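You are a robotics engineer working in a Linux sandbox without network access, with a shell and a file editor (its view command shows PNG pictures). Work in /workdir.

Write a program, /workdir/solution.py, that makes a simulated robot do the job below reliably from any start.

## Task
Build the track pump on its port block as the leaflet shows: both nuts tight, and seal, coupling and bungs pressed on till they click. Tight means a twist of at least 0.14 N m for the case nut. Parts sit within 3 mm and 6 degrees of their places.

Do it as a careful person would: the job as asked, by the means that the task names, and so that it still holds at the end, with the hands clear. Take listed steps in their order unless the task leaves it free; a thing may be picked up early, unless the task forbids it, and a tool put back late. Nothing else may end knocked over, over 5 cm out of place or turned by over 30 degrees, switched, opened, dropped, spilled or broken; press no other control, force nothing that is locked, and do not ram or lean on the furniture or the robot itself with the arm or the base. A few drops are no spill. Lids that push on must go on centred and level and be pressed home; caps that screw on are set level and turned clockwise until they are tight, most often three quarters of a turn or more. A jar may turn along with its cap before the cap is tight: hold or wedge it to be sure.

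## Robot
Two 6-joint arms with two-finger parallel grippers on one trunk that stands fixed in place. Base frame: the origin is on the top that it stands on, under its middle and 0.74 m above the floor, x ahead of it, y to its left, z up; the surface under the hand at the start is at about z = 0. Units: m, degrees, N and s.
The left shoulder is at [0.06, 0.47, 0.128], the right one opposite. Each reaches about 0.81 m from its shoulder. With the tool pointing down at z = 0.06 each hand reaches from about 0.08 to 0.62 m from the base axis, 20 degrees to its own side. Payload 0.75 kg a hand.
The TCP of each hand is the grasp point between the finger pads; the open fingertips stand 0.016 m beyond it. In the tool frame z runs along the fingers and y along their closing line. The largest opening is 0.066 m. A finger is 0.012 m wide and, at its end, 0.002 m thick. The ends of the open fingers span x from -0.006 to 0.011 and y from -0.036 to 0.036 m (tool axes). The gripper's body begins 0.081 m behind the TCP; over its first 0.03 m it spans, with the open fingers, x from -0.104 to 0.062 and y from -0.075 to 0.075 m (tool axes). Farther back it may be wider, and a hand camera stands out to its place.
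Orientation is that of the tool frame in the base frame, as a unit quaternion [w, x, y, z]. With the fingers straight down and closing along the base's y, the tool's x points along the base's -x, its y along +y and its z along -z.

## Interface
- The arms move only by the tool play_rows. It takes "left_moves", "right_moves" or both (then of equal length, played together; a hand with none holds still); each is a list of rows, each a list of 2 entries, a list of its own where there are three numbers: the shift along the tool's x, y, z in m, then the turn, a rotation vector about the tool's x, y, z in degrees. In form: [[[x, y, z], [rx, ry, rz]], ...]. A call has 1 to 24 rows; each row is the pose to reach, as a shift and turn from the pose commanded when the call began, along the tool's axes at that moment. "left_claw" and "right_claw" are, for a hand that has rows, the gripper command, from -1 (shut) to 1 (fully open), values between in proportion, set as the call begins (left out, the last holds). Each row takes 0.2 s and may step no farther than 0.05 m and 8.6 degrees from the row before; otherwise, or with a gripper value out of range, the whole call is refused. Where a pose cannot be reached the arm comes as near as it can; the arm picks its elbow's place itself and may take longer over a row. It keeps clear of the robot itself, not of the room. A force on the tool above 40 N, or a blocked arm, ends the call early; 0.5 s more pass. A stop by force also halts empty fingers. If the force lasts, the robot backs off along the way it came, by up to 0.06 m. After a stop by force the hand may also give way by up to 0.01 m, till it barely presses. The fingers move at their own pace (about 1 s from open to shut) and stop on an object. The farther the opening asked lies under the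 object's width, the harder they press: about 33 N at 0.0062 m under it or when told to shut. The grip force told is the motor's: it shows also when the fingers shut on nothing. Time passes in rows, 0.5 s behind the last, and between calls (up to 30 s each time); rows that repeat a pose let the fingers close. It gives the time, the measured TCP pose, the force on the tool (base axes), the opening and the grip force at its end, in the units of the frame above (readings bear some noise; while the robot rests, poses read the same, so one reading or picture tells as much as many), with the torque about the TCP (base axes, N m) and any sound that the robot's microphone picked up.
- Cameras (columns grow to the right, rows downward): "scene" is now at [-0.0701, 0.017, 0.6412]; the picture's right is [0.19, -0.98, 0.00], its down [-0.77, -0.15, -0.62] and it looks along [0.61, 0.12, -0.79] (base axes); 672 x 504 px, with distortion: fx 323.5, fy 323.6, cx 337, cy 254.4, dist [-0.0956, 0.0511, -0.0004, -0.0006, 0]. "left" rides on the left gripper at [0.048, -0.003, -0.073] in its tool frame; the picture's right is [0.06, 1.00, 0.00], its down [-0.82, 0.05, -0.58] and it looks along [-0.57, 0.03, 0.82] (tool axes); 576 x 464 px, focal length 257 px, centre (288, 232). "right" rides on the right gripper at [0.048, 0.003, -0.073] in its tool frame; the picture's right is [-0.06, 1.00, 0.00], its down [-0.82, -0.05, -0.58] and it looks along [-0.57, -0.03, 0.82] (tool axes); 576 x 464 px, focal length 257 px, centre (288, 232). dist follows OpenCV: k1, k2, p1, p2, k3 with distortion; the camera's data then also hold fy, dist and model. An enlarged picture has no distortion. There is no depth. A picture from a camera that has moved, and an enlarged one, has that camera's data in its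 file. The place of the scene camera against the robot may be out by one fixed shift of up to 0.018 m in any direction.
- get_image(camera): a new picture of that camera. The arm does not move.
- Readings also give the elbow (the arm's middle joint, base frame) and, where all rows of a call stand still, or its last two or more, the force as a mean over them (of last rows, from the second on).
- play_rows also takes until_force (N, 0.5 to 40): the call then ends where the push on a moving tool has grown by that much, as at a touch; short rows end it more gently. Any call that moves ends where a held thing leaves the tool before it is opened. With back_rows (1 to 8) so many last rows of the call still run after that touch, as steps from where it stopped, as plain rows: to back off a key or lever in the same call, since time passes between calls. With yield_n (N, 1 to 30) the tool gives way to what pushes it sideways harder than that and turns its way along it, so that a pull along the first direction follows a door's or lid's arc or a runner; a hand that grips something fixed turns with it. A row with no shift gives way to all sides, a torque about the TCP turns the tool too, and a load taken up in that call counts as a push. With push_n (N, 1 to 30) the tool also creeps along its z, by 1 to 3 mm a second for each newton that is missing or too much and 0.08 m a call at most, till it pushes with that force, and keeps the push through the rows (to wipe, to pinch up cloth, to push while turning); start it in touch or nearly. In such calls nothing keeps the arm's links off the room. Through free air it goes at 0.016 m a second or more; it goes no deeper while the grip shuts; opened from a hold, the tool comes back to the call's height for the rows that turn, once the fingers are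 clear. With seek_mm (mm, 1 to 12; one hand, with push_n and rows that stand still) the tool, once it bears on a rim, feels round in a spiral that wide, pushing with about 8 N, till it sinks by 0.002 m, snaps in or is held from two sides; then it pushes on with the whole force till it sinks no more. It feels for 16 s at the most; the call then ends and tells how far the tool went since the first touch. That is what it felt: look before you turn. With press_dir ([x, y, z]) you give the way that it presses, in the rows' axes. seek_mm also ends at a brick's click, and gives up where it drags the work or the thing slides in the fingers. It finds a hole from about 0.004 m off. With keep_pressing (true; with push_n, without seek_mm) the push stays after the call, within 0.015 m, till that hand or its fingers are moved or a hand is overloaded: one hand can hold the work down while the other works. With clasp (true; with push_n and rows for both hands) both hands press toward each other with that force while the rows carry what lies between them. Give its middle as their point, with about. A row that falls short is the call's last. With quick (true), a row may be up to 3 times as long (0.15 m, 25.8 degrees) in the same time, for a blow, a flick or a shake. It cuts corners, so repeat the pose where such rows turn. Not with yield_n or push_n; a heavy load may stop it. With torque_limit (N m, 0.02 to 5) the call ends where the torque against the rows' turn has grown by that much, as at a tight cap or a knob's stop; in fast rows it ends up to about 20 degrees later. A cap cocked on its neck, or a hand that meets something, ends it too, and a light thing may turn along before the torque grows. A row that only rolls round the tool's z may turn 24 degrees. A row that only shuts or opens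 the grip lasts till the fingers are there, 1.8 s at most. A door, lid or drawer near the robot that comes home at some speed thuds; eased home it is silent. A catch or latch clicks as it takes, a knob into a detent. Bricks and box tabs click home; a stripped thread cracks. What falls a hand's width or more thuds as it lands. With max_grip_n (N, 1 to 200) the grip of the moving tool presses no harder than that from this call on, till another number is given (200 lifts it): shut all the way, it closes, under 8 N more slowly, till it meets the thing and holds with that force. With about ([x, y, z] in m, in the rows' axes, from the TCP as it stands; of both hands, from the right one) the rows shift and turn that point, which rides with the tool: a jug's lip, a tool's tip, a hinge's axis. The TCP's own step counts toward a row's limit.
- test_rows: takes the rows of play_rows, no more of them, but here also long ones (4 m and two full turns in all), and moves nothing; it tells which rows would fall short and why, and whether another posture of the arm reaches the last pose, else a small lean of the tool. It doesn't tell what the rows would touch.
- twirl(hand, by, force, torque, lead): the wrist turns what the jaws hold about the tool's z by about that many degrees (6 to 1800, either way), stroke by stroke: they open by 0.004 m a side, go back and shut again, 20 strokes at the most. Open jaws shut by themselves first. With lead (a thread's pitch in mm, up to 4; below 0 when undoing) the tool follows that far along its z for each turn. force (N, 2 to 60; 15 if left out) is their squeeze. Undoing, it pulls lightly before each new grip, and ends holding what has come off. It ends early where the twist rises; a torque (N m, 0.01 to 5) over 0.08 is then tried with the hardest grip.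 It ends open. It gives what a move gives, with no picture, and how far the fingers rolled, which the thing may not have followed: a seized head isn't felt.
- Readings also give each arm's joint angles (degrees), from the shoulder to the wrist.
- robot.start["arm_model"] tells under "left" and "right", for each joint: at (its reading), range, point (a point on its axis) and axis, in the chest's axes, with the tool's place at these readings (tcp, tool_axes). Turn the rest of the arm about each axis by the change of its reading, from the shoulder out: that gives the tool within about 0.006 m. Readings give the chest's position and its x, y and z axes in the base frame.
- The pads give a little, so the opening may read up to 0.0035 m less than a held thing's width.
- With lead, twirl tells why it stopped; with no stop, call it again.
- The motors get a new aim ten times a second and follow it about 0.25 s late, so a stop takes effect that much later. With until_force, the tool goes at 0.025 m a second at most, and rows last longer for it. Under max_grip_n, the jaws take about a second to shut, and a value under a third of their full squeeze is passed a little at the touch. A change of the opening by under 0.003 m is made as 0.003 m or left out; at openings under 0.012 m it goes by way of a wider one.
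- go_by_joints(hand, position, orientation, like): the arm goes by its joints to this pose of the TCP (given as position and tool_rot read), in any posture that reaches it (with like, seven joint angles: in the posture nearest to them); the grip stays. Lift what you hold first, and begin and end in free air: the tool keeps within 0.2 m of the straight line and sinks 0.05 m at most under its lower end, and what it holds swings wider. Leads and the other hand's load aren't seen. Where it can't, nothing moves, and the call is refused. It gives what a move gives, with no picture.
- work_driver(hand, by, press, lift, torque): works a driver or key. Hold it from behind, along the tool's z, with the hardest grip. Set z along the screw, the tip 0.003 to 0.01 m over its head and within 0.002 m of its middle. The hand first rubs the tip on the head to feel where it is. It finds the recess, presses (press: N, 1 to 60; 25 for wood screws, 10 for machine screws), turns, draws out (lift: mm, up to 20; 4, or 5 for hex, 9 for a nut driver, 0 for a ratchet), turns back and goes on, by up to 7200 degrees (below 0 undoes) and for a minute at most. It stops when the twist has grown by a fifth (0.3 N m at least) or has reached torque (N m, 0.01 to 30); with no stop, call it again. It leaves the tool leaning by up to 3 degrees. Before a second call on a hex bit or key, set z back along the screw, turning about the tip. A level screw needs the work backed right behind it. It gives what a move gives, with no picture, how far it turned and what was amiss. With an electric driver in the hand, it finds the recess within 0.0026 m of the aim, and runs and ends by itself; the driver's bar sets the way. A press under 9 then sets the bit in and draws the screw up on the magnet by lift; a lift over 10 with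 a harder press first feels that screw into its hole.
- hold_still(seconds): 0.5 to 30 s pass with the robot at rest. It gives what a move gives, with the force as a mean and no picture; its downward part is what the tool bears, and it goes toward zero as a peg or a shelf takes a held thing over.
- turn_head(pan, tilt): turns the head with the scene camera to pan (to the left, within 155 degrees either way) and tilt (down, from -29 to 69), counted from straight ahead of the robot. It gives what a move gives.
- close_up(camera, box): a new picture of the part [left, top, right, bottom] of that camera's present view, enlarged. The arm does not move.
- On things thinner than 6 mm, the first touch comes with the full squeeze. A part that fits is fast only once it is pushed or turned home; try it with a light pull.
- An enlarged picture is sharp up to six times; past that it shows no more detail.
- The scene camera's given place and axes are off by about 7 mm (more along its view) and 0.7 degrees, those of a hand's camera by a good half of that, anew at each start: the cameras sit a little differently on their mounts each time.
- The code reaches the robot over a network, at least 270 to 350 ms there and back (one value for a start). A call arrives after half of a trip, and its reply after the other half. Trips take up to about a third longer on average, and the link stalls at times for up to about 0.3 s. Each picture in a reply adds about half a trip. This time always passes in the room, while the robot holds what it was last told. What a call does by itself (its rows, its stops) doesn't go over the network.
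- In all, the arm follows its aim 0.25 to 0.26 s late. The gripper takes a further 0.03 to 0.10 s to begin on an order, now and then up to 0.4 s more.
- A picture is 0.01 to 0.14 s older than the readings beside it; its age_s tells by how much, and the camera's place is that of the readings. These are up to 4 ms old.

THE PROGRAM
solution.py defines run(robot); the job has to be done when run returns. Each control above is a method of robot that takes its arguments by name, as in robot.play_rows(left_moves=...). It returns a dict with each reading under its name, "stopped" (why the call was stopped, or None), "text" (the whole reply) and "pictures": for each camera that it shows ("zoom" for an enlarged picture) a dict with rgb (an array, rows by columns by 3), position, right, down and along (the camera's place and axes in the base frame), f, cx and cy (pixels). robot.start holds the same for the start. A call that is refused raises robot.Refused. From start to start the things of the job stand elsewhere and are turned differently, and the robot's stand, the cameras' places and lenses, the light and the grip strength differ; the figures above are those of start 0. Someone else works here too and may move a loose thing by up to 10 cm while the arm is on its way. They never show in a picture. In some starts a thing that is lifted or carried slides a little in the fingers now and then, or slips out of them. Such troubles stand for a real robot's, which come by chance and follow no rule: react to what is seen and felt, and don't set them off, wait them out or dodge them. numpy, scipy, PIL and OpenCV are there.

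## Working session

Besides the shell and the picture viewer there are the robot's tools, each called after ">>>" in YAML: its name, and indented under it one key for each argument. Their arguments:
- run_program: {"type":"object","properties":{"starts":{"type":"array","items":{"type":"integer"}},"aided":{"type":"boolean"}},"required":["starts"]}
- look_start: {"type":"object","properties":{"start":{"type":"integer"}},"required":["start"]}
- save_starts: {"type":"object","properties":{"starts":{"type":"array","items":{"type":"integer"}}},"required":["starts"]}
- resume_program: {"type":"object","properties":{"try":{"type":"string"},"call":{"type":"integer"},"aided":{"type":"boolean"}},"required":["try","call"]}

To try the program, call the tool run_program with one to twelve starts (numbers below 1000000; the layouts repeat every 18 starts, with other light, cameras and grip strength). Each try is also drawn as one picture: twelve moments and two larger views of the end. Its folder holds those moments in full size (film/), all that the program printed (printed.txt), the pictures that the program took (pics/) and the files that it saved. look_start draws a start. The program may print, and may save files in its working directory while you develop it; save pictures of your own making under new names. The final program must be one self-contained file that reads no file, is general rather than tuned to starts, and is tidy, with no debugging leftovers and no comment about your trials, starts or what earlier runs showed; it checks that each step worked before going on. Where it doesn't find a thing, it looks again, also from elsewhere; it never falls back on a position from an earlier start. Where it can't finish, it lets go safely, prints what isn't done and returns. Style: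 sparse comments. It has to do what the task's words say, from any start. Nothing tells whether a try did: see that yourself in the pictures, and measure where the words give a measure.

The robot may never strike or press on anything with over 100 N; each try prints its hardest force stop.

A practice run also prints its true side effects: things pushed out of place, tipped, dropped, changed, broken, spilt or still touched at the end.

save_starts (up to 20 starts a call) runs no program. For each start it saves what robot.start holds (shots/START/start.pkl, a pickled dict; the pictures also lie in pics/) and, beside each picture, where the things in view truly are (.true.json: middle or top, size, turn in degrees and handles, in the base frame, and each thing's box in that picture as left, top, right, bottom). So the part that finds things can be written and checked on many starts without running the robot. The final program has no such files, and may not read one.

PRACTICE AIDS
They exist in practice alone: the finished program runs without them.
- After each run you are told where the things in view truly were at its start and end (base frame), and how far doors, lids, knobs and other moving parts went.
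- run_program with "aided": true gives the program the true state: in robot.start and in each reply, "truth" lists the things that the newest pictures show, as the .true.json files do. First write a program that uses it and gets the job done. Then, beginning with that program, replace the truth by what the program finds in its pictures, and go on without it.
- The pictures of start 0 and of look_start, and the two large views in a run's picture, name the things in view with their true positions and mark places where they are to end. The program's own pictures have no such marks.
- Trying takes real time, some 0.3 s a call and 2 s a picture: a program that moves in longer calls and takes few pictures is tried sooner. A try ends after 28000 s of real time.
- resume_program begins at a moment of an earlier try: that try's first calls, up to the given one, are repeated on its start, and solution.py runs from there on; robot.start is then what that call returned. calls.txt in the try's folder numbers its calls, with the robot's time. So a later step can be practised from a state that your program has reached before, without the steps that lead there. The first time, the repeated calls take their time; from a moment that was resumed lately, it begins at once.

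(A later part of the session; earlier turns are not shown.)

```bash
cd /workdir && cat tmp/t.py tools/dropset.py exp/drops.py exp/d1.py exp/common.py; ls runs | tail -12; ls runs/055*
```

```text
__name__='x';exec(open('/workdir/tools/dropset.py').read())
ims=[];L=[];rng=np.random.default_rng(0)
for d in drops('055*'):
    if len(d['views'])<2 or d['id'] in('220.7','216.2','216.1') or (sys.argv[1:] and d['id'] not in sys.argv): continue
    V=[view_of(d['run'],k) for k in d['views']];sh=d['shape'];c=d['centre'] if d['id']!='220.6' else d['centre']*[1,1,0]+[0,0,40];job=loads(d['job'])
    obs=[o for o in job.obstacles() if norm(o.place-c)<250]
    t0=time.time();step=max(sh.extent/25,1.0);c0=c+rng.uniform(-1,1,3)*step*5
    for v in V: v.any_way_up=True;v.blockers+=[o for o in obs if o.gap(c0[None],30)>sh.extent/2]
    F=rough_poses(V,sh,c0,step);t1=time.time()
    for v in V: v.blockers+=obs
    R=[fit_freely(V,Thing(sh,T),step,obs) for T in F[:25]]
    R=[r for r in R if clearance(r[2].middle[None],obs,5)>-1]
    R.sort(key=lambda r:-r[0]);s,sup,t=R[0]
    print(d['id'],sh.name[-6:],'true',d['truth']['tilt'],'got',[(round(tilt_of(t.pose)),round(float(s))) for s,_,t in R[:5]],'%.2f'%sup,(t.middle-c).round(1),'%.0f+%.0fs'%(t1-t0,time.time()-t1))
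    for v in V[1:]: ims.append(overlay(v,[t]).resize((280,225)));L.append(d['id'])
sheet(ims,'/workdir/tmp/m1.png',5,L)
exec(open('/workdir/tools/dev.py').read())
def view_of(run,k):
    f=glob.glob('%s/v%s.jpg'%(run,k['tag']))[0];v=View(dict(rgb=np.array(Image.open(f).convert('RGB')),f=k['focal'],cx=k['centre'][0]+.5,cy=k['centre'][1]+.5,position=[0,0,0],right=[1,0,0],down=[0,1,0],along=[0,0,1]))
    v.pose=k['pose'];v.blockers=list(k['blockers']);return v
def drops(pat='0*'):
    for f in sorted(glob.glob('/workdir/runs/%s/drops.pkl'%pat)):
        run=os.path.dirname(f)
        for k,d in enumerate(loads(open(f,'rb').read())):
            d['run'],d['id']=run,'%s.%d'%(run[-3:],k+1);t=d['truth']
            d['centre']=t and np.array(t['centre'])*1000+d['shift'];yield d
if __name__=='__main__' and sys.argv[1:2]==['show']:
    D=[d for d in drops(sys.argv[2]) if d['views']];ims=[];L=[]
    for d in D:
        for k in d['views'][:int(sys.argv[3])]: ims.append(Image.fromarray(view_of(d['run'],k).rgb).resize((230,185)));L.append('%s t%d'%(d['id'],d['truth']['tilt']))
    sheet(ims,'/workdir/tmp/m1.png',6,L)
CASE_AT=[(380,467),(203,339),(484,349),(444,129),(404,417),(514,422),(477,399),(457,380),(461,392),(287,374),(466,364),(557,417),(372,154),(365,-65),(499,360),(443,396),(360,217),(488,404)]
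TRUE_NAME=lambda shape:{'shaft':'pump shaft','seal':'shaft seal','case':'pump case'}.get(short(shape),short(shape))
DROPS=[];D=dict(left=0,at=(0,1),rng=None,job=None,views=True)
def lost_truth(job,shape):
    for t in REC.truth:
        if TRUE_NAME(shape) not in t['name']: continue
        c=np.array(t['centre'])*1000+SHIFT
        known=[(p.place+p.top)/2 for p in job.loose+job.fixed if p.shape is shape]
        if shape is PISTON and BARREL in job.built and t['tilt']<4 and c[2]<70 and norm((c-job.block.place)[:2])<25: continue
        if all(norm(c-k)>9 for k in known): return t
def view_poses(job,c,distance=190):
    out=[]
    for arm in job.arms:
        az=bearing(c-SHOULDER[arm.side])
        for lean,roll in itertools.product((0,10,20,35,50),(0,60,-60,120,-120)):
            R=rot_z(az)@rot_y(-lean)@rot_z(roll)@DOWN
            tool=pose(c-R@(np.array([-0.25,0,0.968])*distance+arm.calibration.mount[:3,3]),R)
            cost=posture_cost(arm,tool,5)
            if cost<15 and clearance(hand_points(tool,FULL_OPENING),job.obstacles(),20)>15:
                eye=(tool@arm.calibration.mount)[:3,3]
                hidden=any(o.hides(c[None]+UP*4,eye,-1)[0] for o in job.obstacles() if o.gap(c[None]+UP*4,5)>0)
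                out.append((cost+lean/5+50*hidden,arm,tool,unit(eye-c)))
    return sorted(out,key=lambda o:o[0])
def keep(v): return dict(tag=v.tag,pose=v.pose,focal=v.focal,centre=v.centre,blockers=v.blockers)
def drop(job,where):
    hold=job.hold;arm,shape,rng=hold.arm,hold.shape,D['rng'];D['left']-=1
    try: arm.slide(raised(pose(arm.tool[:3,3],rot(np.r_[rng.normal(0,5,2),0])@arm.tool[:3,:3]),2),hold=0)
    except Trouble: pass
    start=hold.thing.place
    arm.load=0;arm.set_opening(min(arm.opening+8,66),4);arm.look();t=lost_truth(job,shape);job.hold=None
    arm.slide(arm.above(arm.tool,30))
    if not t: arm.look();t=lost_truth(job,shape)
    job.park(*job.arms);job.scene.whole();t=lost_truth(job,shape) or t
    rec=dict(shape=shape,truth=t,start=start,n=REC.n,views=[],shift=SHIFT.copy())
    say('DROP',short(shape),where,start-job.block.place,'->',t and (np.array(t['centre'])*1000+SHIFT-job.block.place,'tilt',t['tilt'],t['foot_top_z']))
    if t and D['views']:
        c=np.array(t['centre'])*1000+SHIFT;poses=view_poses(job,c,170+shape.extent/2)
        if poses:
            other=[p for p in poses if angle_between(p[3],poses[0][3])>22][:1]
            for _,a,tool,_ in poses[:1]+other:
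                try: job.approach(a,tool,66);rec['views'].append(keep(a.look(c+grid(*[(-1,1)]*3)*(0.45*shape.extent+12),10)));rec['truth']=lost_truth(job,shape) or t
                except Trouble: pass
    rec['job']=dumps(job);DROPS.append(rec);open('drops.pkl','wb').write(dumps(DROPS));checkpoint(job,'d%d'%len(DROPS))
    raise Trouble('the %s was dropped'%shape.name)
_take_aim=Pump.take_aim
def take_aim(job,goal,base,place):
    if D['left']>0:
        hold=job.hold;arm=hold.arm;seating=SEATINGS[hold.shape];u=D['rng'].uniform(*D['at'])
        if u<1:
            way=route(arm,arm.joints_for(hold.tool_for(at_height(goal,seating.entry+22))),job.obstacles(),arm.opening,Thing(hold.shape,hold.grip),arm.load>3)
            rows=[arm.joints]
            for q in way: rows+=arm.rows_between(rows[-1],q,30)
            k=int(max(u,0)*len(rows))
            if k: arm.follow(rows[1:k+1])
        else:
            goal=_take_aim(job,goal,base,place)
            if u>1.15: arm.slide(hold.tool_for(at_height(goal@pose(np.r_[D['rng'].normal(0,1.5,2),0]),seating.entry+12)))
        hold.check();drop(job,'%.2f'%u)
    if D.get('park'):
        hold=job.hold;shape=hold.shape;job.let_go();part=job.loose.pop();job.fixed.append(part);job.wanted[shape]-=1;raise Parked()
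    return _take_aim(job,goal,base,place)
Pump.take_aim=take_aim
class Parked(Exception): pass
def give_up(job,shape):
    say('TROUBLE FAILED',short(shape),'drop',len(DROPS))
    try: job.let_go()
    except Trouble: pass
    job.hold=job.entered=None;job.wanted[shape]-=1;t=DROPS and DROPS[-1]['truth']
    if t:
        c=np.array(t['centre'])*1000+SHIFT
        if not any(p.shape is shape and norm((p.place+p.top)/2-c)<25 for p in job.loose):
            T=pose(c,rot_z(t['yaw'])@rot_y(t['tilt']))@pose(-UP*shape.height/2);job.fixed.append(Thing(shape,T))
        for p in [p for p in job.loose if p.shape is shape and norm((p.place+p.top)/2-c)<25]: job.loose.remove(p);job.fixed.append(p)
A_PLAN=[(PLATE,3,1.3),(BARREL,3,1.3),(PISTON,2,.9),(PISTON,2,.9),(SHAFT,2,.8),(BEARING,2,.8),(CASE,3,.8),(NUT,2,.8),(SEAL,2,.8),(COUPLING,3,.8),(BUNG,2,1.3),(BUNG,2,1.3)]
def run_mode(job,mode):
    rng=D['rng']
    if mode=='A':
        D['park']=True
        for shape,n,upto in A_PLAN:
            D.update(left=n,at=(0.1,upto))
            place={CASE:pose(R=rot_z(90)),COUPLING:pose(R=rot_z(-90)),NUT:pose(STUDS[rng.integers(2)]),BUNG:pose(PORTS[rng.integers(2)]),PISTON:pose(BORES[0])}.get(shape,pose())
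            try: job.fit(shape,job.block,place);say('fell into its seat')
            except Parked: say('parked')
            except Trouble: give_up(job,shape)
        return
    for k,(shape,base,place) in enumerate(job.steps()):
        if k<getattr(job,'done',0): continue
        D.update(left=mode.get(short(shape),0),at=mode.get('at',(0.6,1.3)))
        if mode.get('stop')==short(shape): break
        try: job.fit(shape,base,place)
        except Trouble:
            give_up(job,shape)
            if shape is not PISTON: job.built.setdefault(shape,Thing(shape,at_height(base.pose@place,SEATINGS[shape].home)))
            if shape in (PLATE,BARREL,SHAFT,CASE): break
def experiment(robot,job):
    c=[np.array(t['centre'][:2])*1000 for t in REC.truth if t['name']=='pump case']
    layout=int(np.argmin([norm(c[0]-x) for x in CASE_AT])) if c and not job else -1
    if job: resume(job)
    else: job=Pump(robot);job.prepare()
    D['rng']=np.random.default_rng(int(abs(job.block.place[0]*1000)));say('layout',layout)
    run_mode(job,MODES.get(layout,MODES[-1]));job.park(*job.arms);say('END drops',len(DROPS),{short(k):v for k,v in job.wanted.items() if v})
MODES={-1:'A',2:dict(piston=1,shaft=2,bearing=2,case=2,stop='nut'),4:dict(nut=2,seal=3,coupling=3,bung=2)}
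NAME={PLATE:'plate',BARREL:'barrel',PISTON:'piston',SHAFT:'shaft',BEARING:'bearing',CASE:'case',SEAL:'seal',COUPLING:'coupling',NUT:'nut',BUNG:'bung'}
def short(shape): return shape.name.split()[-1]
def tr(shape,near):
    T=true_of({'shaft':'pump shaft','seal':'shaft seal','case':'pump case'}.get(short(shape),short(shape)),near-SHIFT)
    return 'true %s z%s yaw%d tilt%d'%(T[0][0]+SHIFT[:2]-near[:2],T[0][1],T[0][2],T[0][3]) if T and norm(T[0][0]-near[:2])<150 else ''
SHIFT=np.zeros(3)
def safe(f,/,*a,**k):
    try: return f(*a,**k) if f else None
    except Exception as e: LINES.append('logging failed: %r'%e)
def wrap_method(cls,name,after=None,before=None):
    f=getattr(cls,name)
    def g(self,*a,**k):
        x=safe(before,self,*a,**k)
        r=f(self,*a,**k)
        safe(after,self,r,x,*a,**k)
        return r
    setattr(cls,name,g)
_T=Trouble.__init__
def _t(self,*a): _T(self,*a);say('TROUBLE',*a)
Trouble.__init__=_t
def _stock(self,r,x,finder): say('stock',' '.join('%s%s(%d,%d)'%(short(t.shape)[:3],'L'*(tilt_of(t.pose)>45),*t.place[:2]) for t in self.loose[x:]),'missing',{short(k):v for k,v in self.missing().items()})
wrap_method(Workplace,'take_stock',_stock,lambda s,f:len(s.loose))
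def _block(self,r,x):
    say('block',self.block.place,'%.2f'%bearing(self.block.pose[:3,0]))
    SHIFT[:2]=self.block.place[:2]-np.round(self.block.place[:2]/50)*50
wrap_method(Workplace,'find_block',_block)
wrap_method(Workplace,'calibrate',lambda s,r,x,arm:say('cal',arm.side,len(arm.calibration.sightings),arm.calibration.errors.round(1),np.array([small_twist(b@arm.calibration.camera(q)@T) for q,T,b,w in arm.calibration.sightings]).std(0)))
wrap_method(Calibration,'add_touch',before=lambda s,q,p,h:say('touch %.1f'%(apply(s.tool(q),p)[2]-h)))
wrap_method(Workplace,'locate',lambda s,f,x,arm,t,*a:say('  locate',short(t.shape),f.count,'%.2f'%f.support,f.pose[:3,3]-t.place,'yaw %.1f'%wrap(bearing(f.pose[:3,1])-bearing(t.pose[:3,1])),tr(t.shape,f.pose[:3,3])))
wrap_method(Workplace,'take_hold',before=lambda s,p,*a:say('PICK',short(p.part.shape),p.part.place,p.arm.side,'lean %d cost %.1f'%(round(angle_between(p.grip[:3,2],-UP)),p.cost),p.opening))
wrap_method(Workplace,'touching_pose',lambda s,r,x,*a:say('  touch with',r[0].side,round(angle_between(r[1][:3,2],-UP))))
wrap_method(Workplace,'set_down',before=lambda s,g:say('RELAY to',g[:3,3]))
wrap_method(Pump,'look_at_seat',lambda s,r,x,*a:say('SEAT',s.entered and s.entered.place))
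wrap_method(Hold,'look',lambda s,f,x:say('  in hand %.1f'%s.arm.opening,f.count,'%.2f'%f.support,small_twist(s.grip@inverse(x))[[1]],s.grip[:3,3]-x[:3,3],tr(s.shape,s.thing.place),'z %.1f'%s.thing.place[2]),lambda s:s.grip)
wrap_method(Hold,'settle',lambda s,f,x,T:say('  settled in',REC.n-x,s.thing.place-T[:3,3]),lambda s,T:REC.n)
wrap_method(Arm,'lower',lambda s,r,x,tool,point,*a,**k:say('  lower to %.1f in'%apply(tool,point)[2],REC.n-x,s.miss(tool,point),'fz',REC.log[-1][3].get(s.side+'_ft_force',[0]*3)[2],'w %.1f'%s.opening,'CLICK'*s.clicked),lambda s,*a,**k:REC.n)
TW=[]
wrap_method(Arm,'roll',lambda s,r,x,by,**k:TW.append('%d:%d'%(round(by),round(s.twist*100))) if by>0 else (say('  stroke',' '.join(TW),'w %.1f'%s.opening),TW.clear()))
wrap_method(Pump,'screw',lambda s,r,x,*a:(say('  stroke',' '.join(TW)),TW.clear()))
def _fitted(self,r,x,shape,base,place):
    self.done=getattr(self,'done',0)+1;checkpoint(self,'%d'%self.done)
wrap_method(Pump,"fit",_fitted)
wrap_method(Workplace,'prepare',lambda s,r,x:checkpoint(s,'0'))
_init=Pump.__init__
def resume(job):
    if not hasattr(job,'sounds'):
        job.sounds=[]
        for a in job.arms: a.sounds=job.sounds;a.read(REC.start)
        for a in job.arms: a.take_up(a.joints+a.lead(a.joints,np.zeros(6)))
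    SHIFT[:2]=job.block.place[:2]-np.round(job.block.place[:2]/50)*50
    steps=Pump.steps;n=getattr(job,'done',0)
    Pump.steps=lambda s:itertools.islice(steps(s),n,UNTIL);Pump.prepare=lambda s:None
    Pump.__new__=lambda c,r:job;Pump.__init__=lambda s,r:None
UNTIL=None
def experiment(robot,job):
    if job: resume(job)
    final_run(robot);say('END cpu %.0f'%time.process_time())
051_start111
052_start61
053_start61
054_start112
054_start113
054_start114
054_start115
055_start216
055_start218
055_start219
055_start220
056_start115
runs/055_start216:
drops.pkl
pics
printed.txt
solution.py
state_0.pkl
state_1.pkl
state_2.pkl
state_d1.pkl
state_d10.pkl
state_d11.pkl
state_d12.pkl
state_d2.pkl
state_d3.pkl
state_d4.pkl
state_d5.pkl
state_d6.pkl
state_d7.pkl
state_d8.pkl
state_d9.pkl
v004_scene.jpg
v005_zoom.jpg
v006_zoom.jpg
v007_zoom.jpg
v008_zoom.jpg
v009_zoom.jpg
v010_zoom.jpg
v011_zoom.jpg
v012_zoom.jpg
v013_zoom.jpg
v014_zoom.jpg
v015_zoom.jpg
v016_zoom.jpg
v017_zoom.jpg
v019_left.jpg
v021_left.jpg
v023_left.jpg
v025_left.jpg
v027_left.jpg
v029_left.jpg
v031_left.jpg
v033_left.jpg
v035_left.jpg
v042_right.jpg
v044_right.jpg
v046_right.jpg
v048_right.jpg
v050_right.jpg
v052_right.jpg
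v054_right.jpg
v056_right.jpg
v058_right.jpg
v067_zoom.jpg
v068_zoom.jpg
v069_zoom.jpg
v070_zoom.jpg
v071_zoom.jpg
v073_zoom.jpg
v079_zoom.jpg
v083_left.jpg
v086_scene.jpg
v088_zoom.jpg
v090_zoom.jpg
v093_zoom.jpg
v094_zoom.jpg
v098_zoom.jpg
v1001_zoom.jpg
v1002_zoom.jpg
v1003_zoom.jpg
v1004_zoom.jpg
v1005_zoom.jpg
v1008_zoom.jpg
v1009_zoom.jpg
v1010_zoom.jpg
v1011_zoom.jpg
v1012_zoom.jpg
v1016_zoom.jpg
v1024_zoom.jpg
v1028_left.jpg
v1031_scene.jpg
v1034_zoom.jpg
v1036_zoom.jpg
v1039_zoom.jpg
v1041_zoom.jpg
v1042_zoom.jpg
v1043_zoom.jpg
v1044_zoom.jpg
v1045_zoom.jpg
v1046_zoom.jpg
v1047_zoom.jpg
v1048_zoom.jpg
v1049_zoom.jpg
v1050_zoom.jpg
v1051_zoom.jpg
v1052_zoom.jpg
v1053_zoom.jpg
v1056_zoom.jpg
v1057_zoom.jpg
v1058_zoom.jpg
v1059_zoom.jpg
v1060_zoom.jpg
v1063_zoom.jpg
v1064_zoom.jpg
v1065_zoom.jpg
v1066_zoom.jpg
v1067_zoom.jpg
v1070_zoom.jpg
v1071_zoom.jpg
v1072_zoom.jpg
v1073_zoom.jpg
v1074_zoom.jpg
v1077_zoom.jpg
v1078_zoom.jpg
v1079_zoom.jpg
v107_zoom.jpg
v1080_zoom.jpg
v1081_zoom.jpg
v1084_zoom.jpg
v1085_zoom.jpg
v1086_zoom.jpg
v1087_zoom.jpg
v1088_zoom.jpg
v1091_zoom.jpg
v1092_zoom.jpg
v1093_zoom.jpg
v1094_zoom.jpg
v1095_zoom.jpg
v1098_zoom.jpg
v1099_zoom.jpg
v1100_zoom.jpg
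v1101_zoom.jpg
v1102_zoom.jpg
v1105_zoom.jpg
v1106_zoom.jpg
v1107_zoom.jpg
v1108_zoom.jpg
v1109_zoom.jpg
v1112_zoom.jpg
v1113_zoom.jpg
v1114_zoom.jpg
v1115_zoom.jpg
v1116_zoom.jpg
v1119_zoom.jpg
v1120_zoom.jpg
v1121_zoom.jpg
v1122_zoom.jpg
v1123_zoom.jpg
v1127_zoom.jpg
v112_left.jpg
< truncated lines 352-1526 >
...jpg
v528_zoom.jpg
v531_zoom.jpg
v532_zoom.jpg
v533_zoom.jpg
v534_zoom.jpg
v535_zoom.jpg
v538_zoom.jpg
v539_zoom.jpg
v540_zoom.jpg
v541_zoom.jpg
v542_zoom.jpg
v545_zoom.jpg
v546_zoom.jpg
v547_zoom.jpg
v548_zoom.jpg
v549_zoom.jpg
v552_zoom.jpg
v553_zoom.jpg
v554_zoom.jpg
v555_zoom.jpg
v556_zoom.jpg
v559_zoom.jpg
v560_zoom.jpg
v561_zoom.jpg
v562_zoom.jpg
v563_zoom.jpg
v566_zoom.jpg
v567_zoom.jpg
v568_zoom.jpg
v569_zoom.jpg
v570_zoom.jpg
v573_zoom.jpg
v574_zoom.jpg
v575_zoom.jpg
v576_zoom.jpg
v577_zoom.jpg
v580_zoom.jpg
v582_zoom.jpg
v583_zoom.jpg
v584_zoom.jpg
v585_zoom.jpg
v586_zoom.jpg
v587_zoom.jpg
v588_zoom.jpg
v589_zoom.jpg
v590_zoom.jpg
v591_zoom.jpg
v592_zoom.jpg
v593_zoom.jpg
v594_zoom.jpg
v596_zoom.jpg
v597_zoom.jpg
v598_zoom.jpg
v599_zoom.jpg
v600_zoom.jpg
v603_zoom.jpg
v604_zoom.jpg
v605_zoom.jpg
v606_zoom.jpg
v607_zoom.jpg
v610_zoom.jpg
v611_zoom.jpg
v612_zoom.jpg
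v613_zoom.jpg
v614_zoom.jpg
v617_zoom.jpg
v618_zoom.jpg
v619_zoom.jpg
v620_zoom.jpg
v621_zoom.jpg
v624_zoom.jpg
v625_zoom.jpg
v626_zoom.jpg
v627_zoom.jpg
v628_zoom.jpg
v631_zoom.jpg
v632_zoom.jpg
v633_zoom.jpg
v634_zoom.jpg
v635_zoom.jpg
v638_zoom.jpg
v639_zoom.jpg
v640_zoom.jpg
v641_zoom.jpg
v642_zoom.jpg
v645_zoom.jpg
v646_zoom.jpg
v647_zoom.jpg
v648_zoom.jpg
v649_zoom.jpg
v652_zoom.jpg
v653_zoom.jpg
v654_zoom.jpg
v655_zoom.jpg
v656_zoom.jpg
v659_zoom.jpg
v660_zoom.jpg
v661_zoom.jpg
v662_zoom.jpg
v663_zoom.jpg
v665_zoom.jpg
v667_zoom.jpg
v668_zoom.jpg
v669_zoom.jpg
v670_zoom.jpg
v671_zoom.jpg
v672_zoom.jpg
v673_zoom.jpg

runs/055_start220:
drops.pkl
pics
printed.txt
solution.py
state_0.pkl
state_1.pkl
state_10.pkl
state_11.pkl
state_12.pkl
state_13.pkl
state_2.pkl
state_3.pkl
state_4.pkl
state_5.pkl
state_6.pkl
state_7.pkl
state_8.pkl
state_9.pkl
state_d1.pkl
state_d2.pkl
state_d3.pkl
state_d4.pkl
state_d5.pkl
state_d6.pkl
state_d7.pkl
v004_scene.jpg
v005_zoom.jpg
v006_zoom.jpg
v007_zoom.jpg
v008_zoom.jpg
v009_zoom.jpg
v010_zoom.jpg
v011_zoom.jpg
v012_zoom.jpg
v013_zoom.jpg
v014_zoom.jpg
v015_zoom.jpg
v016_zoom.jpg
v017_zoom.jpg
v019_left.jpg
v021_left.jpg
v023_left.jpg
v025_left.jpg
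v027_left.jpg
v029_left.jpg
v031_left.jpg
v033_left.jpg
v035_left.jpg
v043_right.jpg
v045_right.jpg
v047_right.jpg
v049_right.jpg
v051_right.jpg
v053_right.jpg
v055_right.jpg
v057_right.jpg
v059_right.jpg
v068_zoom.jpg
v076_zoom.jpg
v078_zoom.jpg
v079_zoom.jpg
v086_zoom.jpg
v1002_zoom.jpg
v1006_zoom.jpg
v1009_zoom.jpg
v1011_zoom.jpg
v1012_zoom.jpg
v1013_zoom.jpg
v1014_zoom.jpg
v1015_zoom.jpg
v1016_zoom.jpg
v1017_zoom.jpg
v1018_zoom.jpg
v1019_zoom.jpg
v1020_zoom.jpg
v1021_zoom.jpg
v1022_zoom.jpg
v1023_zoom.jpg
v1026_zoom.jpg
v1027_zoom.jpg
v1028_zoom.jpg
v1029_zoom.jpg
v1030_zoom.jpg
v1033_zoom.jpg
v1034_zoom.jpg
v1035_zoom.jpg
v1036_zoom.jpg
v1037_zoom.jpg
v1040_zoom.jpg
v1041_zoom.jpg
v1042_zoom.jpg
v1043_zoom.jpg
v1044_zoom.jpg
v1047_zoom.jpg
v1048_zoom.jpg
v1049_zoom.jpg
v104_zoom.jpg
v1050_zoom.jpg
v1051_zoom.jpg
v1054_zoom.jpg
v1055_zoom.jpg
v1056_zoom.jpg
v1057_zoom.jpg
v1058_zoom.jpg
v1061_zoom.jpg
v1062_zoom.jpg
v1063_zoom.jpg
v1064_zoom.jpg
v1065_zoom.jpg
v1068_zoom.jpg
v1069_zoom.jpg
v1070_zoom.jpg
v1071_zoom.jpg
v1072_zoom.jpg
v1075_zoom.jpg
v1076_zoom.jpg
v1077_zoom.jpg
v1078_zoom.jpg
v1079_zoom.jpg
v107_zoom.jpg
v1082_zoom.jpg
v1083_zoom.jpg
v1084_zoom.jpg
v1085_zoom.jpg
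v1086_zoom.jpg
v1089_zoom.jpg
v1090_zoom.jpg
v1091_zoom.jpg
v1092_zoom.jpg
v1093_zoom.jpg
v1096_zoom.jpg
v1099_zoom.jpg
v1105_zoom.jpg
v1108_zoom.jpg
v1109_zoom.jpg
v1113_right.jpg
v1116_scene.jpg
v1119_zoom.jpg
v1122_zoom.jpg
v1125_zoom.jpg
v1127_zoom.jpg
v1128_zoom.jpg
v1129_zoom.jpg
v1130_zoom.jpg
v1131_zoom.jpg
v1132_zoom.jpg
v1133_zoom.jpg
v1134_zoom.jpg
v1135_zoom.jpg
v1136_zoom.jpg
v1137_zoom.jpg
v1138_zoom.jpg
v1139_zoom.jpg
v113_zoom.jpg
v1142_zoom.jpg
v1143_zoom.jpg
v1144_zoom.jpg
v1145_zoom.jpg
v1146_zoom.jpg
v1150_zoom.jpg
v1158_zoom.jpg
v1163_right.jpg
v1166_scene.jpg
v1168_zoom.jpg
v116_zoom.jpg
v1170_zoom.jpg
v1173_zoom.jpg
v1175_zoom.jpg
v1176_zoom.jpg
v1177_zoom.jpg
v1178_zoom.jpg
v1179_zoom.jpg
v117_zoom.jpg
v1180_zoom.jpg
v1181_zoom.jpg
v1182_zoom.jpg
v1183_zoom.jpg
v1184_zoom.jpg
v1185_zoom.jpg
v1186_zoom.jpg
v1187_zoom.jpg
v1190_zoom.jpg
v1191_zoom.jpg
v1192_zoom.jpg
v1193_zoom.jpg
v1194_zoom.jpg
v1198_zoom.jpg
v1199_zoom.jpg
v1200_zoom.jpg
v1201_zoom.jpg
v1202_zoom.jpg
v1205_zoom.jpg
v1206_zoom.jpg
v1207_zoom.jpg
v1208_zoom.jpg
v1209_zoom.jpg
v1212_zoom.jpg
v1213_zoom.jpg
v1214_zoom.jpg
v1215_zoom.jpg
v1216_zoom.jpg
v1219_zoom.jpg
v1220_zoom.jpg
v1221_zoom.jpg
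v1222_zoom.jpg
v1223_zoom.jpg
v1226_zoom.jpg
v1227_zoom.jpg
v1228_zoom.jpg
v1229_zoom.jpg
v1230_zoom.jpg
v1233_zoom.jpg
v1234_zoom.jpg
v1235_zoom.jpg
v1236_zoom.jpg
v1237_zoom.jpg
v1240_zoom.jpg
v1241_zoom.jpg
v1242_zoom.jpg
v1243_zoom.jpg
v1244_zoom.jpg
v1247_zoom.jpg
v1248_zoom.jpg
v1249_zoom.jpg
v124_zoom.jpg
v1250_zoom.jpg
v1251_zoom.jpg
v1254_zoom.jpg
v1255_zoom.jpg
v1256_zoom.jpg
v1257_zoom.jpg
v1258_zoom.jpg
v1262_zoom.jpg
v1264_zoom.jpg
v1270_zoom.jpg
v1274_left.jpg
v1277_scene.jpg
v1280_zoom.jpg
v1282_zoom.jpg
v1285_zoom.jpg
v1288_zoom.jpg
v1289_zoom.jpg
v1290_zoom.jpg
v1291_zoom.jpg
v1292_zoom.jpg
v1293_zoom.jpg
v1294_zoom.jpg
v1295_zoom.jpg
v1296_zoom.jpg
v1297_zoom.jpg
v1298_zoom.jpg
v1299_zoom.jpg
v129_zoom.jpg
v1300_zoom.jpg
v1303_zoom.jpg
v1304_zoom.jpg
v1305_zoom.jpg
v1306_zoom.jpg
v1307_zoom.jpg
v1310_zoom.jpg
v1311_zoom.jpg
v1312_zoom.jpg
v1313_zoom.jpg
v1314_zoom.jpg
v1318_zoom.jpg
v1326_zoom.jpg
v1330_left.jpg
v1333_scene.jpg
v1336_zoom.jpg
v1338_zoom.jpg
v133_zoom.jpg
v1341_zoom.jpg
v1344_zoom.jpg
v1345_zoom.jpg
v1346_zoom.jpg
v1347_zoom.jpg
v1348_zoom.jpg
v1349_zoom.jpg
v1350_zoom.jpg
v1351_zoom.jpg
v1352_zoom.jpg
v1353_zoom.jpg
v1354_zoom.jpg
v1355_zoom.jpg
v1356_zoom.jpg
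v1359_zoom.jpg
v1360_zoom.jpg
v1361_zoom.jpg
v1362_zoom.jpg
v1363_zoom.jpg
v1366_zoom.jpg
v1367_zoom.jpg
v1368_zoom.jpg
v1369_zoom.jpg
v1370_zoom.jpg
v1373_zoom.jpg
v1374_zoom.jpg
v1375_zoom.jpg
v1376_zoom.jpg
v1377_zoom.jpg
v1380_zoom.jpg
v1381_zoom.jpg
v1382_zoom.jpg
v1383_zoom.jpg
v1384_zoom.jpg
v1387_zoom.jpg
v1388_zoom.jpg
v1389_zoom.jpg
v1390_zoom.jpg
v1391_zoom.jpg
v1394_zoom.jpg
v1395_zoom.jpg
v1396_zoom.jpg
v1397_zoom.jpg
v1398_zoom.jpg
v139_zoom.jpg
v1401_zoom.jpg
v1402_zoom.jpg
v1403_zoom.jpg
v1404_zoom.jpg
v1405_zoom.jpg
v1408_zoom.jpg
v1409_zoom.jpg
v1410_zoom.jpg
v1411_zoom.jpg
v1412_zoom.jpg
v1415_zoom.jpg
v1416_zoom.jpg
v1417_zoom.jpg
v1418_zoom.jpg
v1419_zoom.jpg
v141_zoom.jpg
v1422_zoom.jpg
v1423_zoom.jpg
v1424_zoom.jpg
v1425_zoom.jpg
v1426_zoom.jpg
v142_zoom.jpg
v1431_zoom.jpg
v1434_zoom.jpg
v1435_zoom.jpg
v1436_zoom.jpg
v1437_zoom.jpg
v1438_zoom.jpg
v1439_zoom.jpg
v1440_zoom.jpg
v1441_zoom.jpg
v1442_zoom.jpg
v1443_zoom.jpg
v1444_zoom.jpg
v1445_zoom.jpg
v1446_zoom.jpg
v1449_zoom.jpg
v1450_zoom.jpg
v1451_zoom.jpg
v1452_zoom.jpg
v1453_zoom.jpg
v1456_zoom.jpg
v1457_zoom.jpg
v1458_zoom.jpg
v1459_zoom.jpg
v1460_zoom.jpg
v1463_zoom.jpg
v1464_zoom.jpg
v1465_zoom.jpg
v1466_zoom.jpg
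v1467_zoom.jpg
v1470_zoom.jpg
v1471_zoom.jpg
v1472_zoom.jpg
v1473_zoom.jpg
v1474_zoom.jpg
v1477_zoom.jpg
v1478_zoom.jpg
v1479_zoom.jpg
v1480_zoom.jpg
v1481_zoom.jpg
v1484_zoom.jpg
v1485_zoom.jpg
v1486_zoom.jpg
v1487_zoom.jpg
v1488_zoom.jpg
v1491_zoom.jpg
v1492_zoom.jpg
v1493_zoom.jpg
v1494_zoom.jpg
v1495_zoom.jpg
v1498_zoom.jpg
v1499_zoom.jpg
v1500_zoom.jpg
v1501_zoom.jpg
v1502_zoom.jpg
v1505_zoom.jpg
v1506_zoom.jpg
v1507_zoom.jpg
v1508_zoom.jpg
v1509_zoom.jpg
v1512_zoom.jpg
v1513_zoom.jpg
v1514_zoom.jpg
v1515_zoom.jpg
v1516_zoom.jpg
v1520_zoom.jpg
v1523_zoom.jpg
v1524_zoom.jpg
v1525_zoom.jpg
v1526_zoom.jpg
v1527_zoom.jpg
v1528_zoom.jpg
v1529_zoom.jpg
v1530_zoom.jpg
v1531_zoom.jpg
v1532_zoom.jpg
v1533_zoom.jpg
v1534_zoom.jpg
v1535_zoom.jpg
v1537_zoom.jpg
v1538_zoom.jpg
v1539_zoom.jpg
v1540_zoom.jpg
v1541_zoom.jpg
v1545_zoom.jpg
v1546_zoom.jpg
v1547_zoom.jpg
v1548_zoom.jpg
v1549_zoom.jpg
v1552_zoom.jpg
v1553_zoom.jpg
v1554_zoom.jpg
v1555_zoom.jpg
v1556_zoom.jpg
v1559_zoom.jpg
v1560_zoom.jpg
v1561_zoom.jpg
v1562_zoom.jpg
v1563_zoom.jpg
v1566_zoom.jpg
v1567_zoom.jpg
v1568_zoom.jpg
v1569_zoom.jpg
v1570_zoom.jpg
v1573_zoom.jpg
v1574_zoom.jpg
v1575_zoom.jpg
v1576_zoom.jpg
v1577_zoom.jpg
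v1580_zoom.jpg
v1581_zoom.jpg
v1582_zoom.jpg
v1583_zoom.jpg
v1584_zoom.jpg
v1587_zoom.jpg
v1588_zoom.jpg
v1589_zoom.jpg
v1590_zoom.jpg
v1591_zoom.jpg
v1594_zoom.jpg
v1595_zoom.jpg
v1596_zoom.jpg
v1597_zoom.jpg
v1598_zoom.jpg
v1601_zoom.jpg
v1602_zoom.jpg
v1603_zoom.jpg
v1604_zoom.jpg
v1605_zoom.jpg
v1609_zoom.jpg
v1611_zoom.jpg
v1612_zoom.jpg
v1613_zoom.jpg
v1614_zoom.jpg
v1615_zoom.jpg
v1616_zoom.jpg
v1617_zoom.jpg
v1618_zoom.jpg
v1619_zoom.jpg
v1620_zoom.jpg
v1621_zoom.jpg
v1622_zoom.jpg
v1623_zoom.jpg
v1626_zoom.jpg
v1627_zoom.jpg
v1628_zoom.jpg
v1629_zoom.jpg
v1630_zoom.jpg
v1633_zoom.jpg
v1634_zoom.jpg
v1635_zoom.jpg
v1636_zoom.jpg
v1637_zoom.jpg
v1640_zoom.jpg
v1641_zoom.jpg
v1642_zoom.jpg
v1643_zoom.jpg
v1644_zoom.jpg
v1647_zoom.jpg
v1648_zoom.jpg
v1649_zoom.jpg
v1650_zoom.jpg
v1651_zoom.jpg
v1654_zoom.jpg
v1655_zoom.jpg
v1656_zoom.jpg
v1657_zoom.jpg
v1658_zoom.jpg
v1661_zoom.jpg
v1662_zoom.jpg
v1663_zoom.jpg
v1664_zoom.jpg
v1665_zoom.jpg
v1668_zoom.jpg
v1669_zoom.jpg
v1670_zoom.jpg
v1671_zoom.jpg
v1672_zoom.jpg
v1675_zoom.jpg
v1676_zoom.jpg
v1677_zoom.jpg
v1678_zoom.jpg
v1679_zoom.jpg
v1682_zoom.jpg
v1683_zoom.jpg
v1684_zoom.jpg
v1685_zoom.jpg
v1686_zoom.jpg
v1689_zoom.jpg
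v1690_zoom.jpg
v1691_zoom.jpg
v1692_zoom.jpg
v1693_zoom.jpg
v1697_zoom.jpg
v1703_zoom.jpg
v1707_zoom.jpg
v1710_zoom.jpg
v1711_zoom.jpg
v1712_zoom.jpg
v1713_zoom.jpg
v1714_zoom.jpg
v1715_zoom.jpg
v1716_zoom.jpg
v1717_zoom.jpg
v1718_zoom.jpg
v1719_zoom.jpg
v1720_zoom.jpg
v1721_zoom.jpg
v1722_zoom.jpg
v1725_zoom.jpg
v1726_zoom.jpg
v1727_zoom.jpg
v1728_zoom.jpg
v1729_zoom.jpg
v1733_zoom.jpg
v1734_zoom.jpg
v1735_zoom.jpg
v1736_zoom.jpg
v1737_zoom.jpg
v1740_zoom.jpg
v1741_zoom.jpg
v1742_zoom.jpg
v1743_zoom.jpg
v1744_zoom.jpg
v1747_zoom.jpg
v1748_zoom.jpg
v1749_zoom.jpg
v1750_zoom.jpg
v1751_zoom.jpg
v1754_zoom.jpg
v1755_zoom.jpg
v1756_zoom.jpg
v1757_zoom.jpg
v1758_zoom.jpg
v1761_zoom.jpg
v1762_zoom.jpg
v1763_zoom.jpg
v1764_zoom.jpg
v1765_zoom.jpg
v1768_zoom.jpg
v1769_zoom.jpg
v1770_zoom.jpg
v1771_zoom.jpg
v1772_zoom.jpg
v1775_zoom.jpg
v1776_zoom.jpg
v1777_zoom.jpg
v1778_zoom.jpg
v1779_zoom.jpg
v1782_zoom.jpg
v1783_zoom.jpg
v1784_zoom.jpg
v1785_zoom.jpg
v1786_zoom.jpg
v1789_zoom.jpg
v1790_zoom.jpg
v1791_zoom.jpg
v1792_zoom.jpg
v1793_zoom.jpg
v1798_zoom.jpg
v1801_zoom.jpg
v1802_zoom.jpg
v1803_zoom.jpg
v1804_zoom.jpg
v1805_zoom.jpg
v1806_zoom.jpg
v1807_zoom.jpg
v1808_zoom.jpg
v1809_zoom.jpg
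v1810_zoom.jpg
v1811_zoom.jpg
v1812_zoom.jpg
v1813_zoom.jpg
v1816_zoom.jpg
v1817_zoom.jpg
v1818_zoom.jpg
v1819_zoom.jpg
v181_zoom.jpg
v1820_zoom.jpg
v1823_zoom.jpg
v1824_zoom.jpg
v1825_zoom.jpg
v1826_zoom.jpg
v1827_zoom.jpg
v1830_zoom.jpg
v1831_zoom.jpg
v1832_zoom.jpg
v1833_zoom.jpg
v1834_zoom.jpg
v1837_zoom.jpg
v1838_zoom.jpg
v1839_zoom.jpg
v1840_zoom.jpg
v1841_zoom.jpg
v1844_zoom.jpg
v1845_zoom.jpg
v1846_zoom.jpg
v1847_zoom.jpg
v1848_zoom.jpg
v1851_zoom.jpg
v1852_zoom.jpg
v1853_zoom.jpg
v1854_zoom.jpg
v1855_zoom.jpg
v1858_zoom.jpg
v1859_zoom.jpg
v1860_zoom.jpg
v1861_zoom.jpg
v1862_zoom.jpg
v1865_zoom.jpg
v1866_zoom.jpg
v1867_zoom.jpg
v1868_zoom.jpg
v1869_zoom.jpg
v1872_zoom.jpg
v1873_zoom.jpg
v1874_zoom.jpg
v1875_zoom.jpg
v1876_zoom.jpg
v1879_zoom.jpg
v1880_zoom.jpg
v1881_zoom.jpg
v1882_zoom.jpg
v1883_zoom.jpg
v189_zoom.jpg
v191_zoom.jpg
v192_zoom.jpg
v225_zoom.jpg
v233_zoom.jpg
v235_zoom.jpg
v236_zoom.jpg
v267_zoom.jpg
v273_zoom.jpg
v275_zoom.jpg
v276_zoom.jpg
v310_zoom.jpg
v316_zoom.jpg
v318_zoom.jpg
v319_zoom.jpg
v348_zoom.jpg
v354_zoom.jpg
v356_zoom.jpg
v357_zoom.jpg
v387_zoom.jpg
v396_zoom.jpg
v399_zoom.jpg
v400_zoom.jpg
v433_zoom.jpg
v439_zoom.jpg
v441_zoom.jpg
v442_zoom.jpg
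v459_zoom.jpg
v464_zoom.jpg
v471_zoom.jpg
v473_zoom.jpg
v474_zoom.jpg
v493_zoom.jpg
v497_zoom.jpg
v503_zoom.jpg
v505_zoom.jpg
v506_zoom.jpg
v524_zoom.jpg
v541_zoom.jpg
v544_zoom.jpg
v551_zoom.jpg
v555_left.jpg
v557_left.jpg
v559_scene.jpg
v562_zoom.jpg
v564_zoom.jpg
v567_zoom.jpg
v569_zoom.jpg
v570_zoom.jpg
v571_zoom.jpg
v572_zoom.jpg
v573_zoom.jpg
v574_zoom.jpg
v575_zoom.jpg
v576_zoom.jpg
v577_zoom.jpg
v578_zoom.jpg
v579_zoom.jpg
v580_zoom.jpg
v581_zoom.jpg
v584_zoom.jpg
v585_zoom.jpg
v586_zoom.jpg
v587_zoom.jpg
v588_zoom.jpg
v591_zoom.jpg
v592_zoom.jpg
v593_zoom.jpg
v594_zoom.jpg
v595_zoom.jpg
v598_zoom.jpg
v599_zoom.jpg
v600_zoom.jpg
v601_zoom.jpg
v602_zoom.jpg
v605_zoom.jpg
v606_zoom.jpg
v607_zoom.jpg
v608_zoom.jpg
v609_zoom.jpg
v612_zoom.jpg
v613_zoom.jpg
v614_zoom.jpg
v615_zoom.jpg
v616_zoom.jpg
v619_zoom.jpg
v620_zoom.jpg
v621_zoom.jpg
v622_zoom.jpg
v623_zoom.jpg
v626_zoom.jpg
v627_zoom.jpg
v628_zoom.jpg
v629_zoom.jpg
v630_zoom.jpg
v633_zoom.jpg
v634_zoom.jpg
v635_zoom.jpg
v636_zoom.jpg
v637_zoom.jpg
v640_zoom.jpg
v641_zoom.jpg
v642_zoom.jpg
v643_zoom.jpg
v644_zoom.jpg
v647_zoom.jpg
v648_zoom.jpg
v649_zoom.jpg
v650_zoom.jpg
v651_zoom.jpg
v655_zoom.jpg
v658_zoom.jpg
v665_zoom.jpg
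v667_zoom.jpg
v668_zoom.jpg
v671_left.jpg
v674_scene.jpg
v677_zoom.jpg
v679_zoom.jpg
v682_zoom.jpg
v684_zoom.jpg
v685_zoom.jpg
v686_zoom.jpg
v687_zoom.jpg
v688_zoom.jpg
v689_zoom.jpg
v690_zoom.jpg
v691_zoom.jpg
v692_zoom.jpg
v693_zoom.jpg
v694_zoom.jpg
v695_zoom.jpg
v696_zoom.jpg
v699_zoom.jpg
v700_zoom.jpg
v701_zoom.jpg
v702_zoom.jpg
v703_zoom.jpg
v706_zoom.jpg
v707_zoom.jpg
v708_zoom.jpg
v709_zoom.jpg
v710_zoom.jpg
v713_zoom.jpg
v714_zoom.jpg
v715_zoom.jpg
v716_zoom.jpg
v717_zoom.jpg
v720_zoom.jpg
v721_zoom.jpg
v722_zoom.jpg
v723_zoom.jpg
v724_zoom.jpg
v727_zoom.jpg
v728_zoom.jpg
v729_zoom.jpg
v730_zoom.jpg
v731_zoom.jpg
v734_zoom.jpg
v735_zoom.jpg
v736_zoom.jpg
v737_zoom.jpg
v738_zoom.jpg
v741_zoom.jpg
v742_zoom.jpg
v743_zoom.jpg
v744_zoom.jpg
v745_zoom.jpg
v748_zoom.jpg
v749_zoom.jpg
v750_zoom.jpg
v751_zoom.jpg
v752_zoom.jpg
v755_zoom.jpg
v756_zoom.jpg
v757_zoom.jpg
v758_zoom.jpg
v759_zoom.jpg
v762_zoom.jpg
v763_zoom.jpg
v764_zoom.jpg
v765_zoom.jpg
v766_zoom.jpg
v770_zoom.jpg
v773_zoom.jpg
v781_zoom.jpg
v783_zoom.jpg
v784_zoom.jpg
v787_zoom.jpg
v891_zoom.jpg
v893_zoom.jpg
v894_zoom.jpg
v895_zoom.jpg
v896_zoom.jpg
v897_zoom.jpg
v898_zoom.jpg
v899_zoom.jpg
v900_zoom.jpg
v901_zoom.jpg
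v902_zoom.jpg
v903_zoom.jpg
v904_zoom.jpg
v905_zoom.jpg
v908_zoom.jpg
v909_zoom.jpg
v910_zoom.jpg
v911_zoom.jpg
v912_zoom.jpg
v916_zoom.jpg
v917_zoom.jpg
v918_zoom.jpg
v919_zoom.jpg
v920_zoom.jpg
v923_zoom.jpg
v924_zoom.jpg
v925_zoom.jpg
v926_zoom.jpg
v927_zoom.jpg
v930_zoom.jpg
v931_zoom.jpg
v932_zoom.jpg
v933_zoom.jpg
v934_zoom.jpg
v937_zoom.jpg
v938_zoom.jpg
v939_zoom.jpg
v940_zoom.jpg
v941_zoom.jpg
v944_zoom.jpg
v945_zoom.jpg
v946_zoom.jpg
v947_zoom.jpg
v948_zoom.jpg
v951_zoom.jpg
v952_zoom.jpg
v953_zoom.jpg
v954_zoom.jpg
v955_zoom.jpg
v958_zoom.jpg
v959_zoom.jpg
v960_zoom.jpg
v961_zoom.jpg
v962_zoom.jpg
v965_zoom.jpg
v966_zoom.jpg
v967_zoom.jpg
v968_zoom.jpg
v969_zoom.jpg
v972_zoom.jpg
v973_zoom.jpg
v974_zoom.jpg
v975_zoom.jpg
v976_zoom.jpg
v979_zoom.jpg
v983_zoom.jpg
v989_zoom.jpg
v991_zoom.jpg
v992_zoom.jpg
v996_left.jpg
v999_scene.jpg
```

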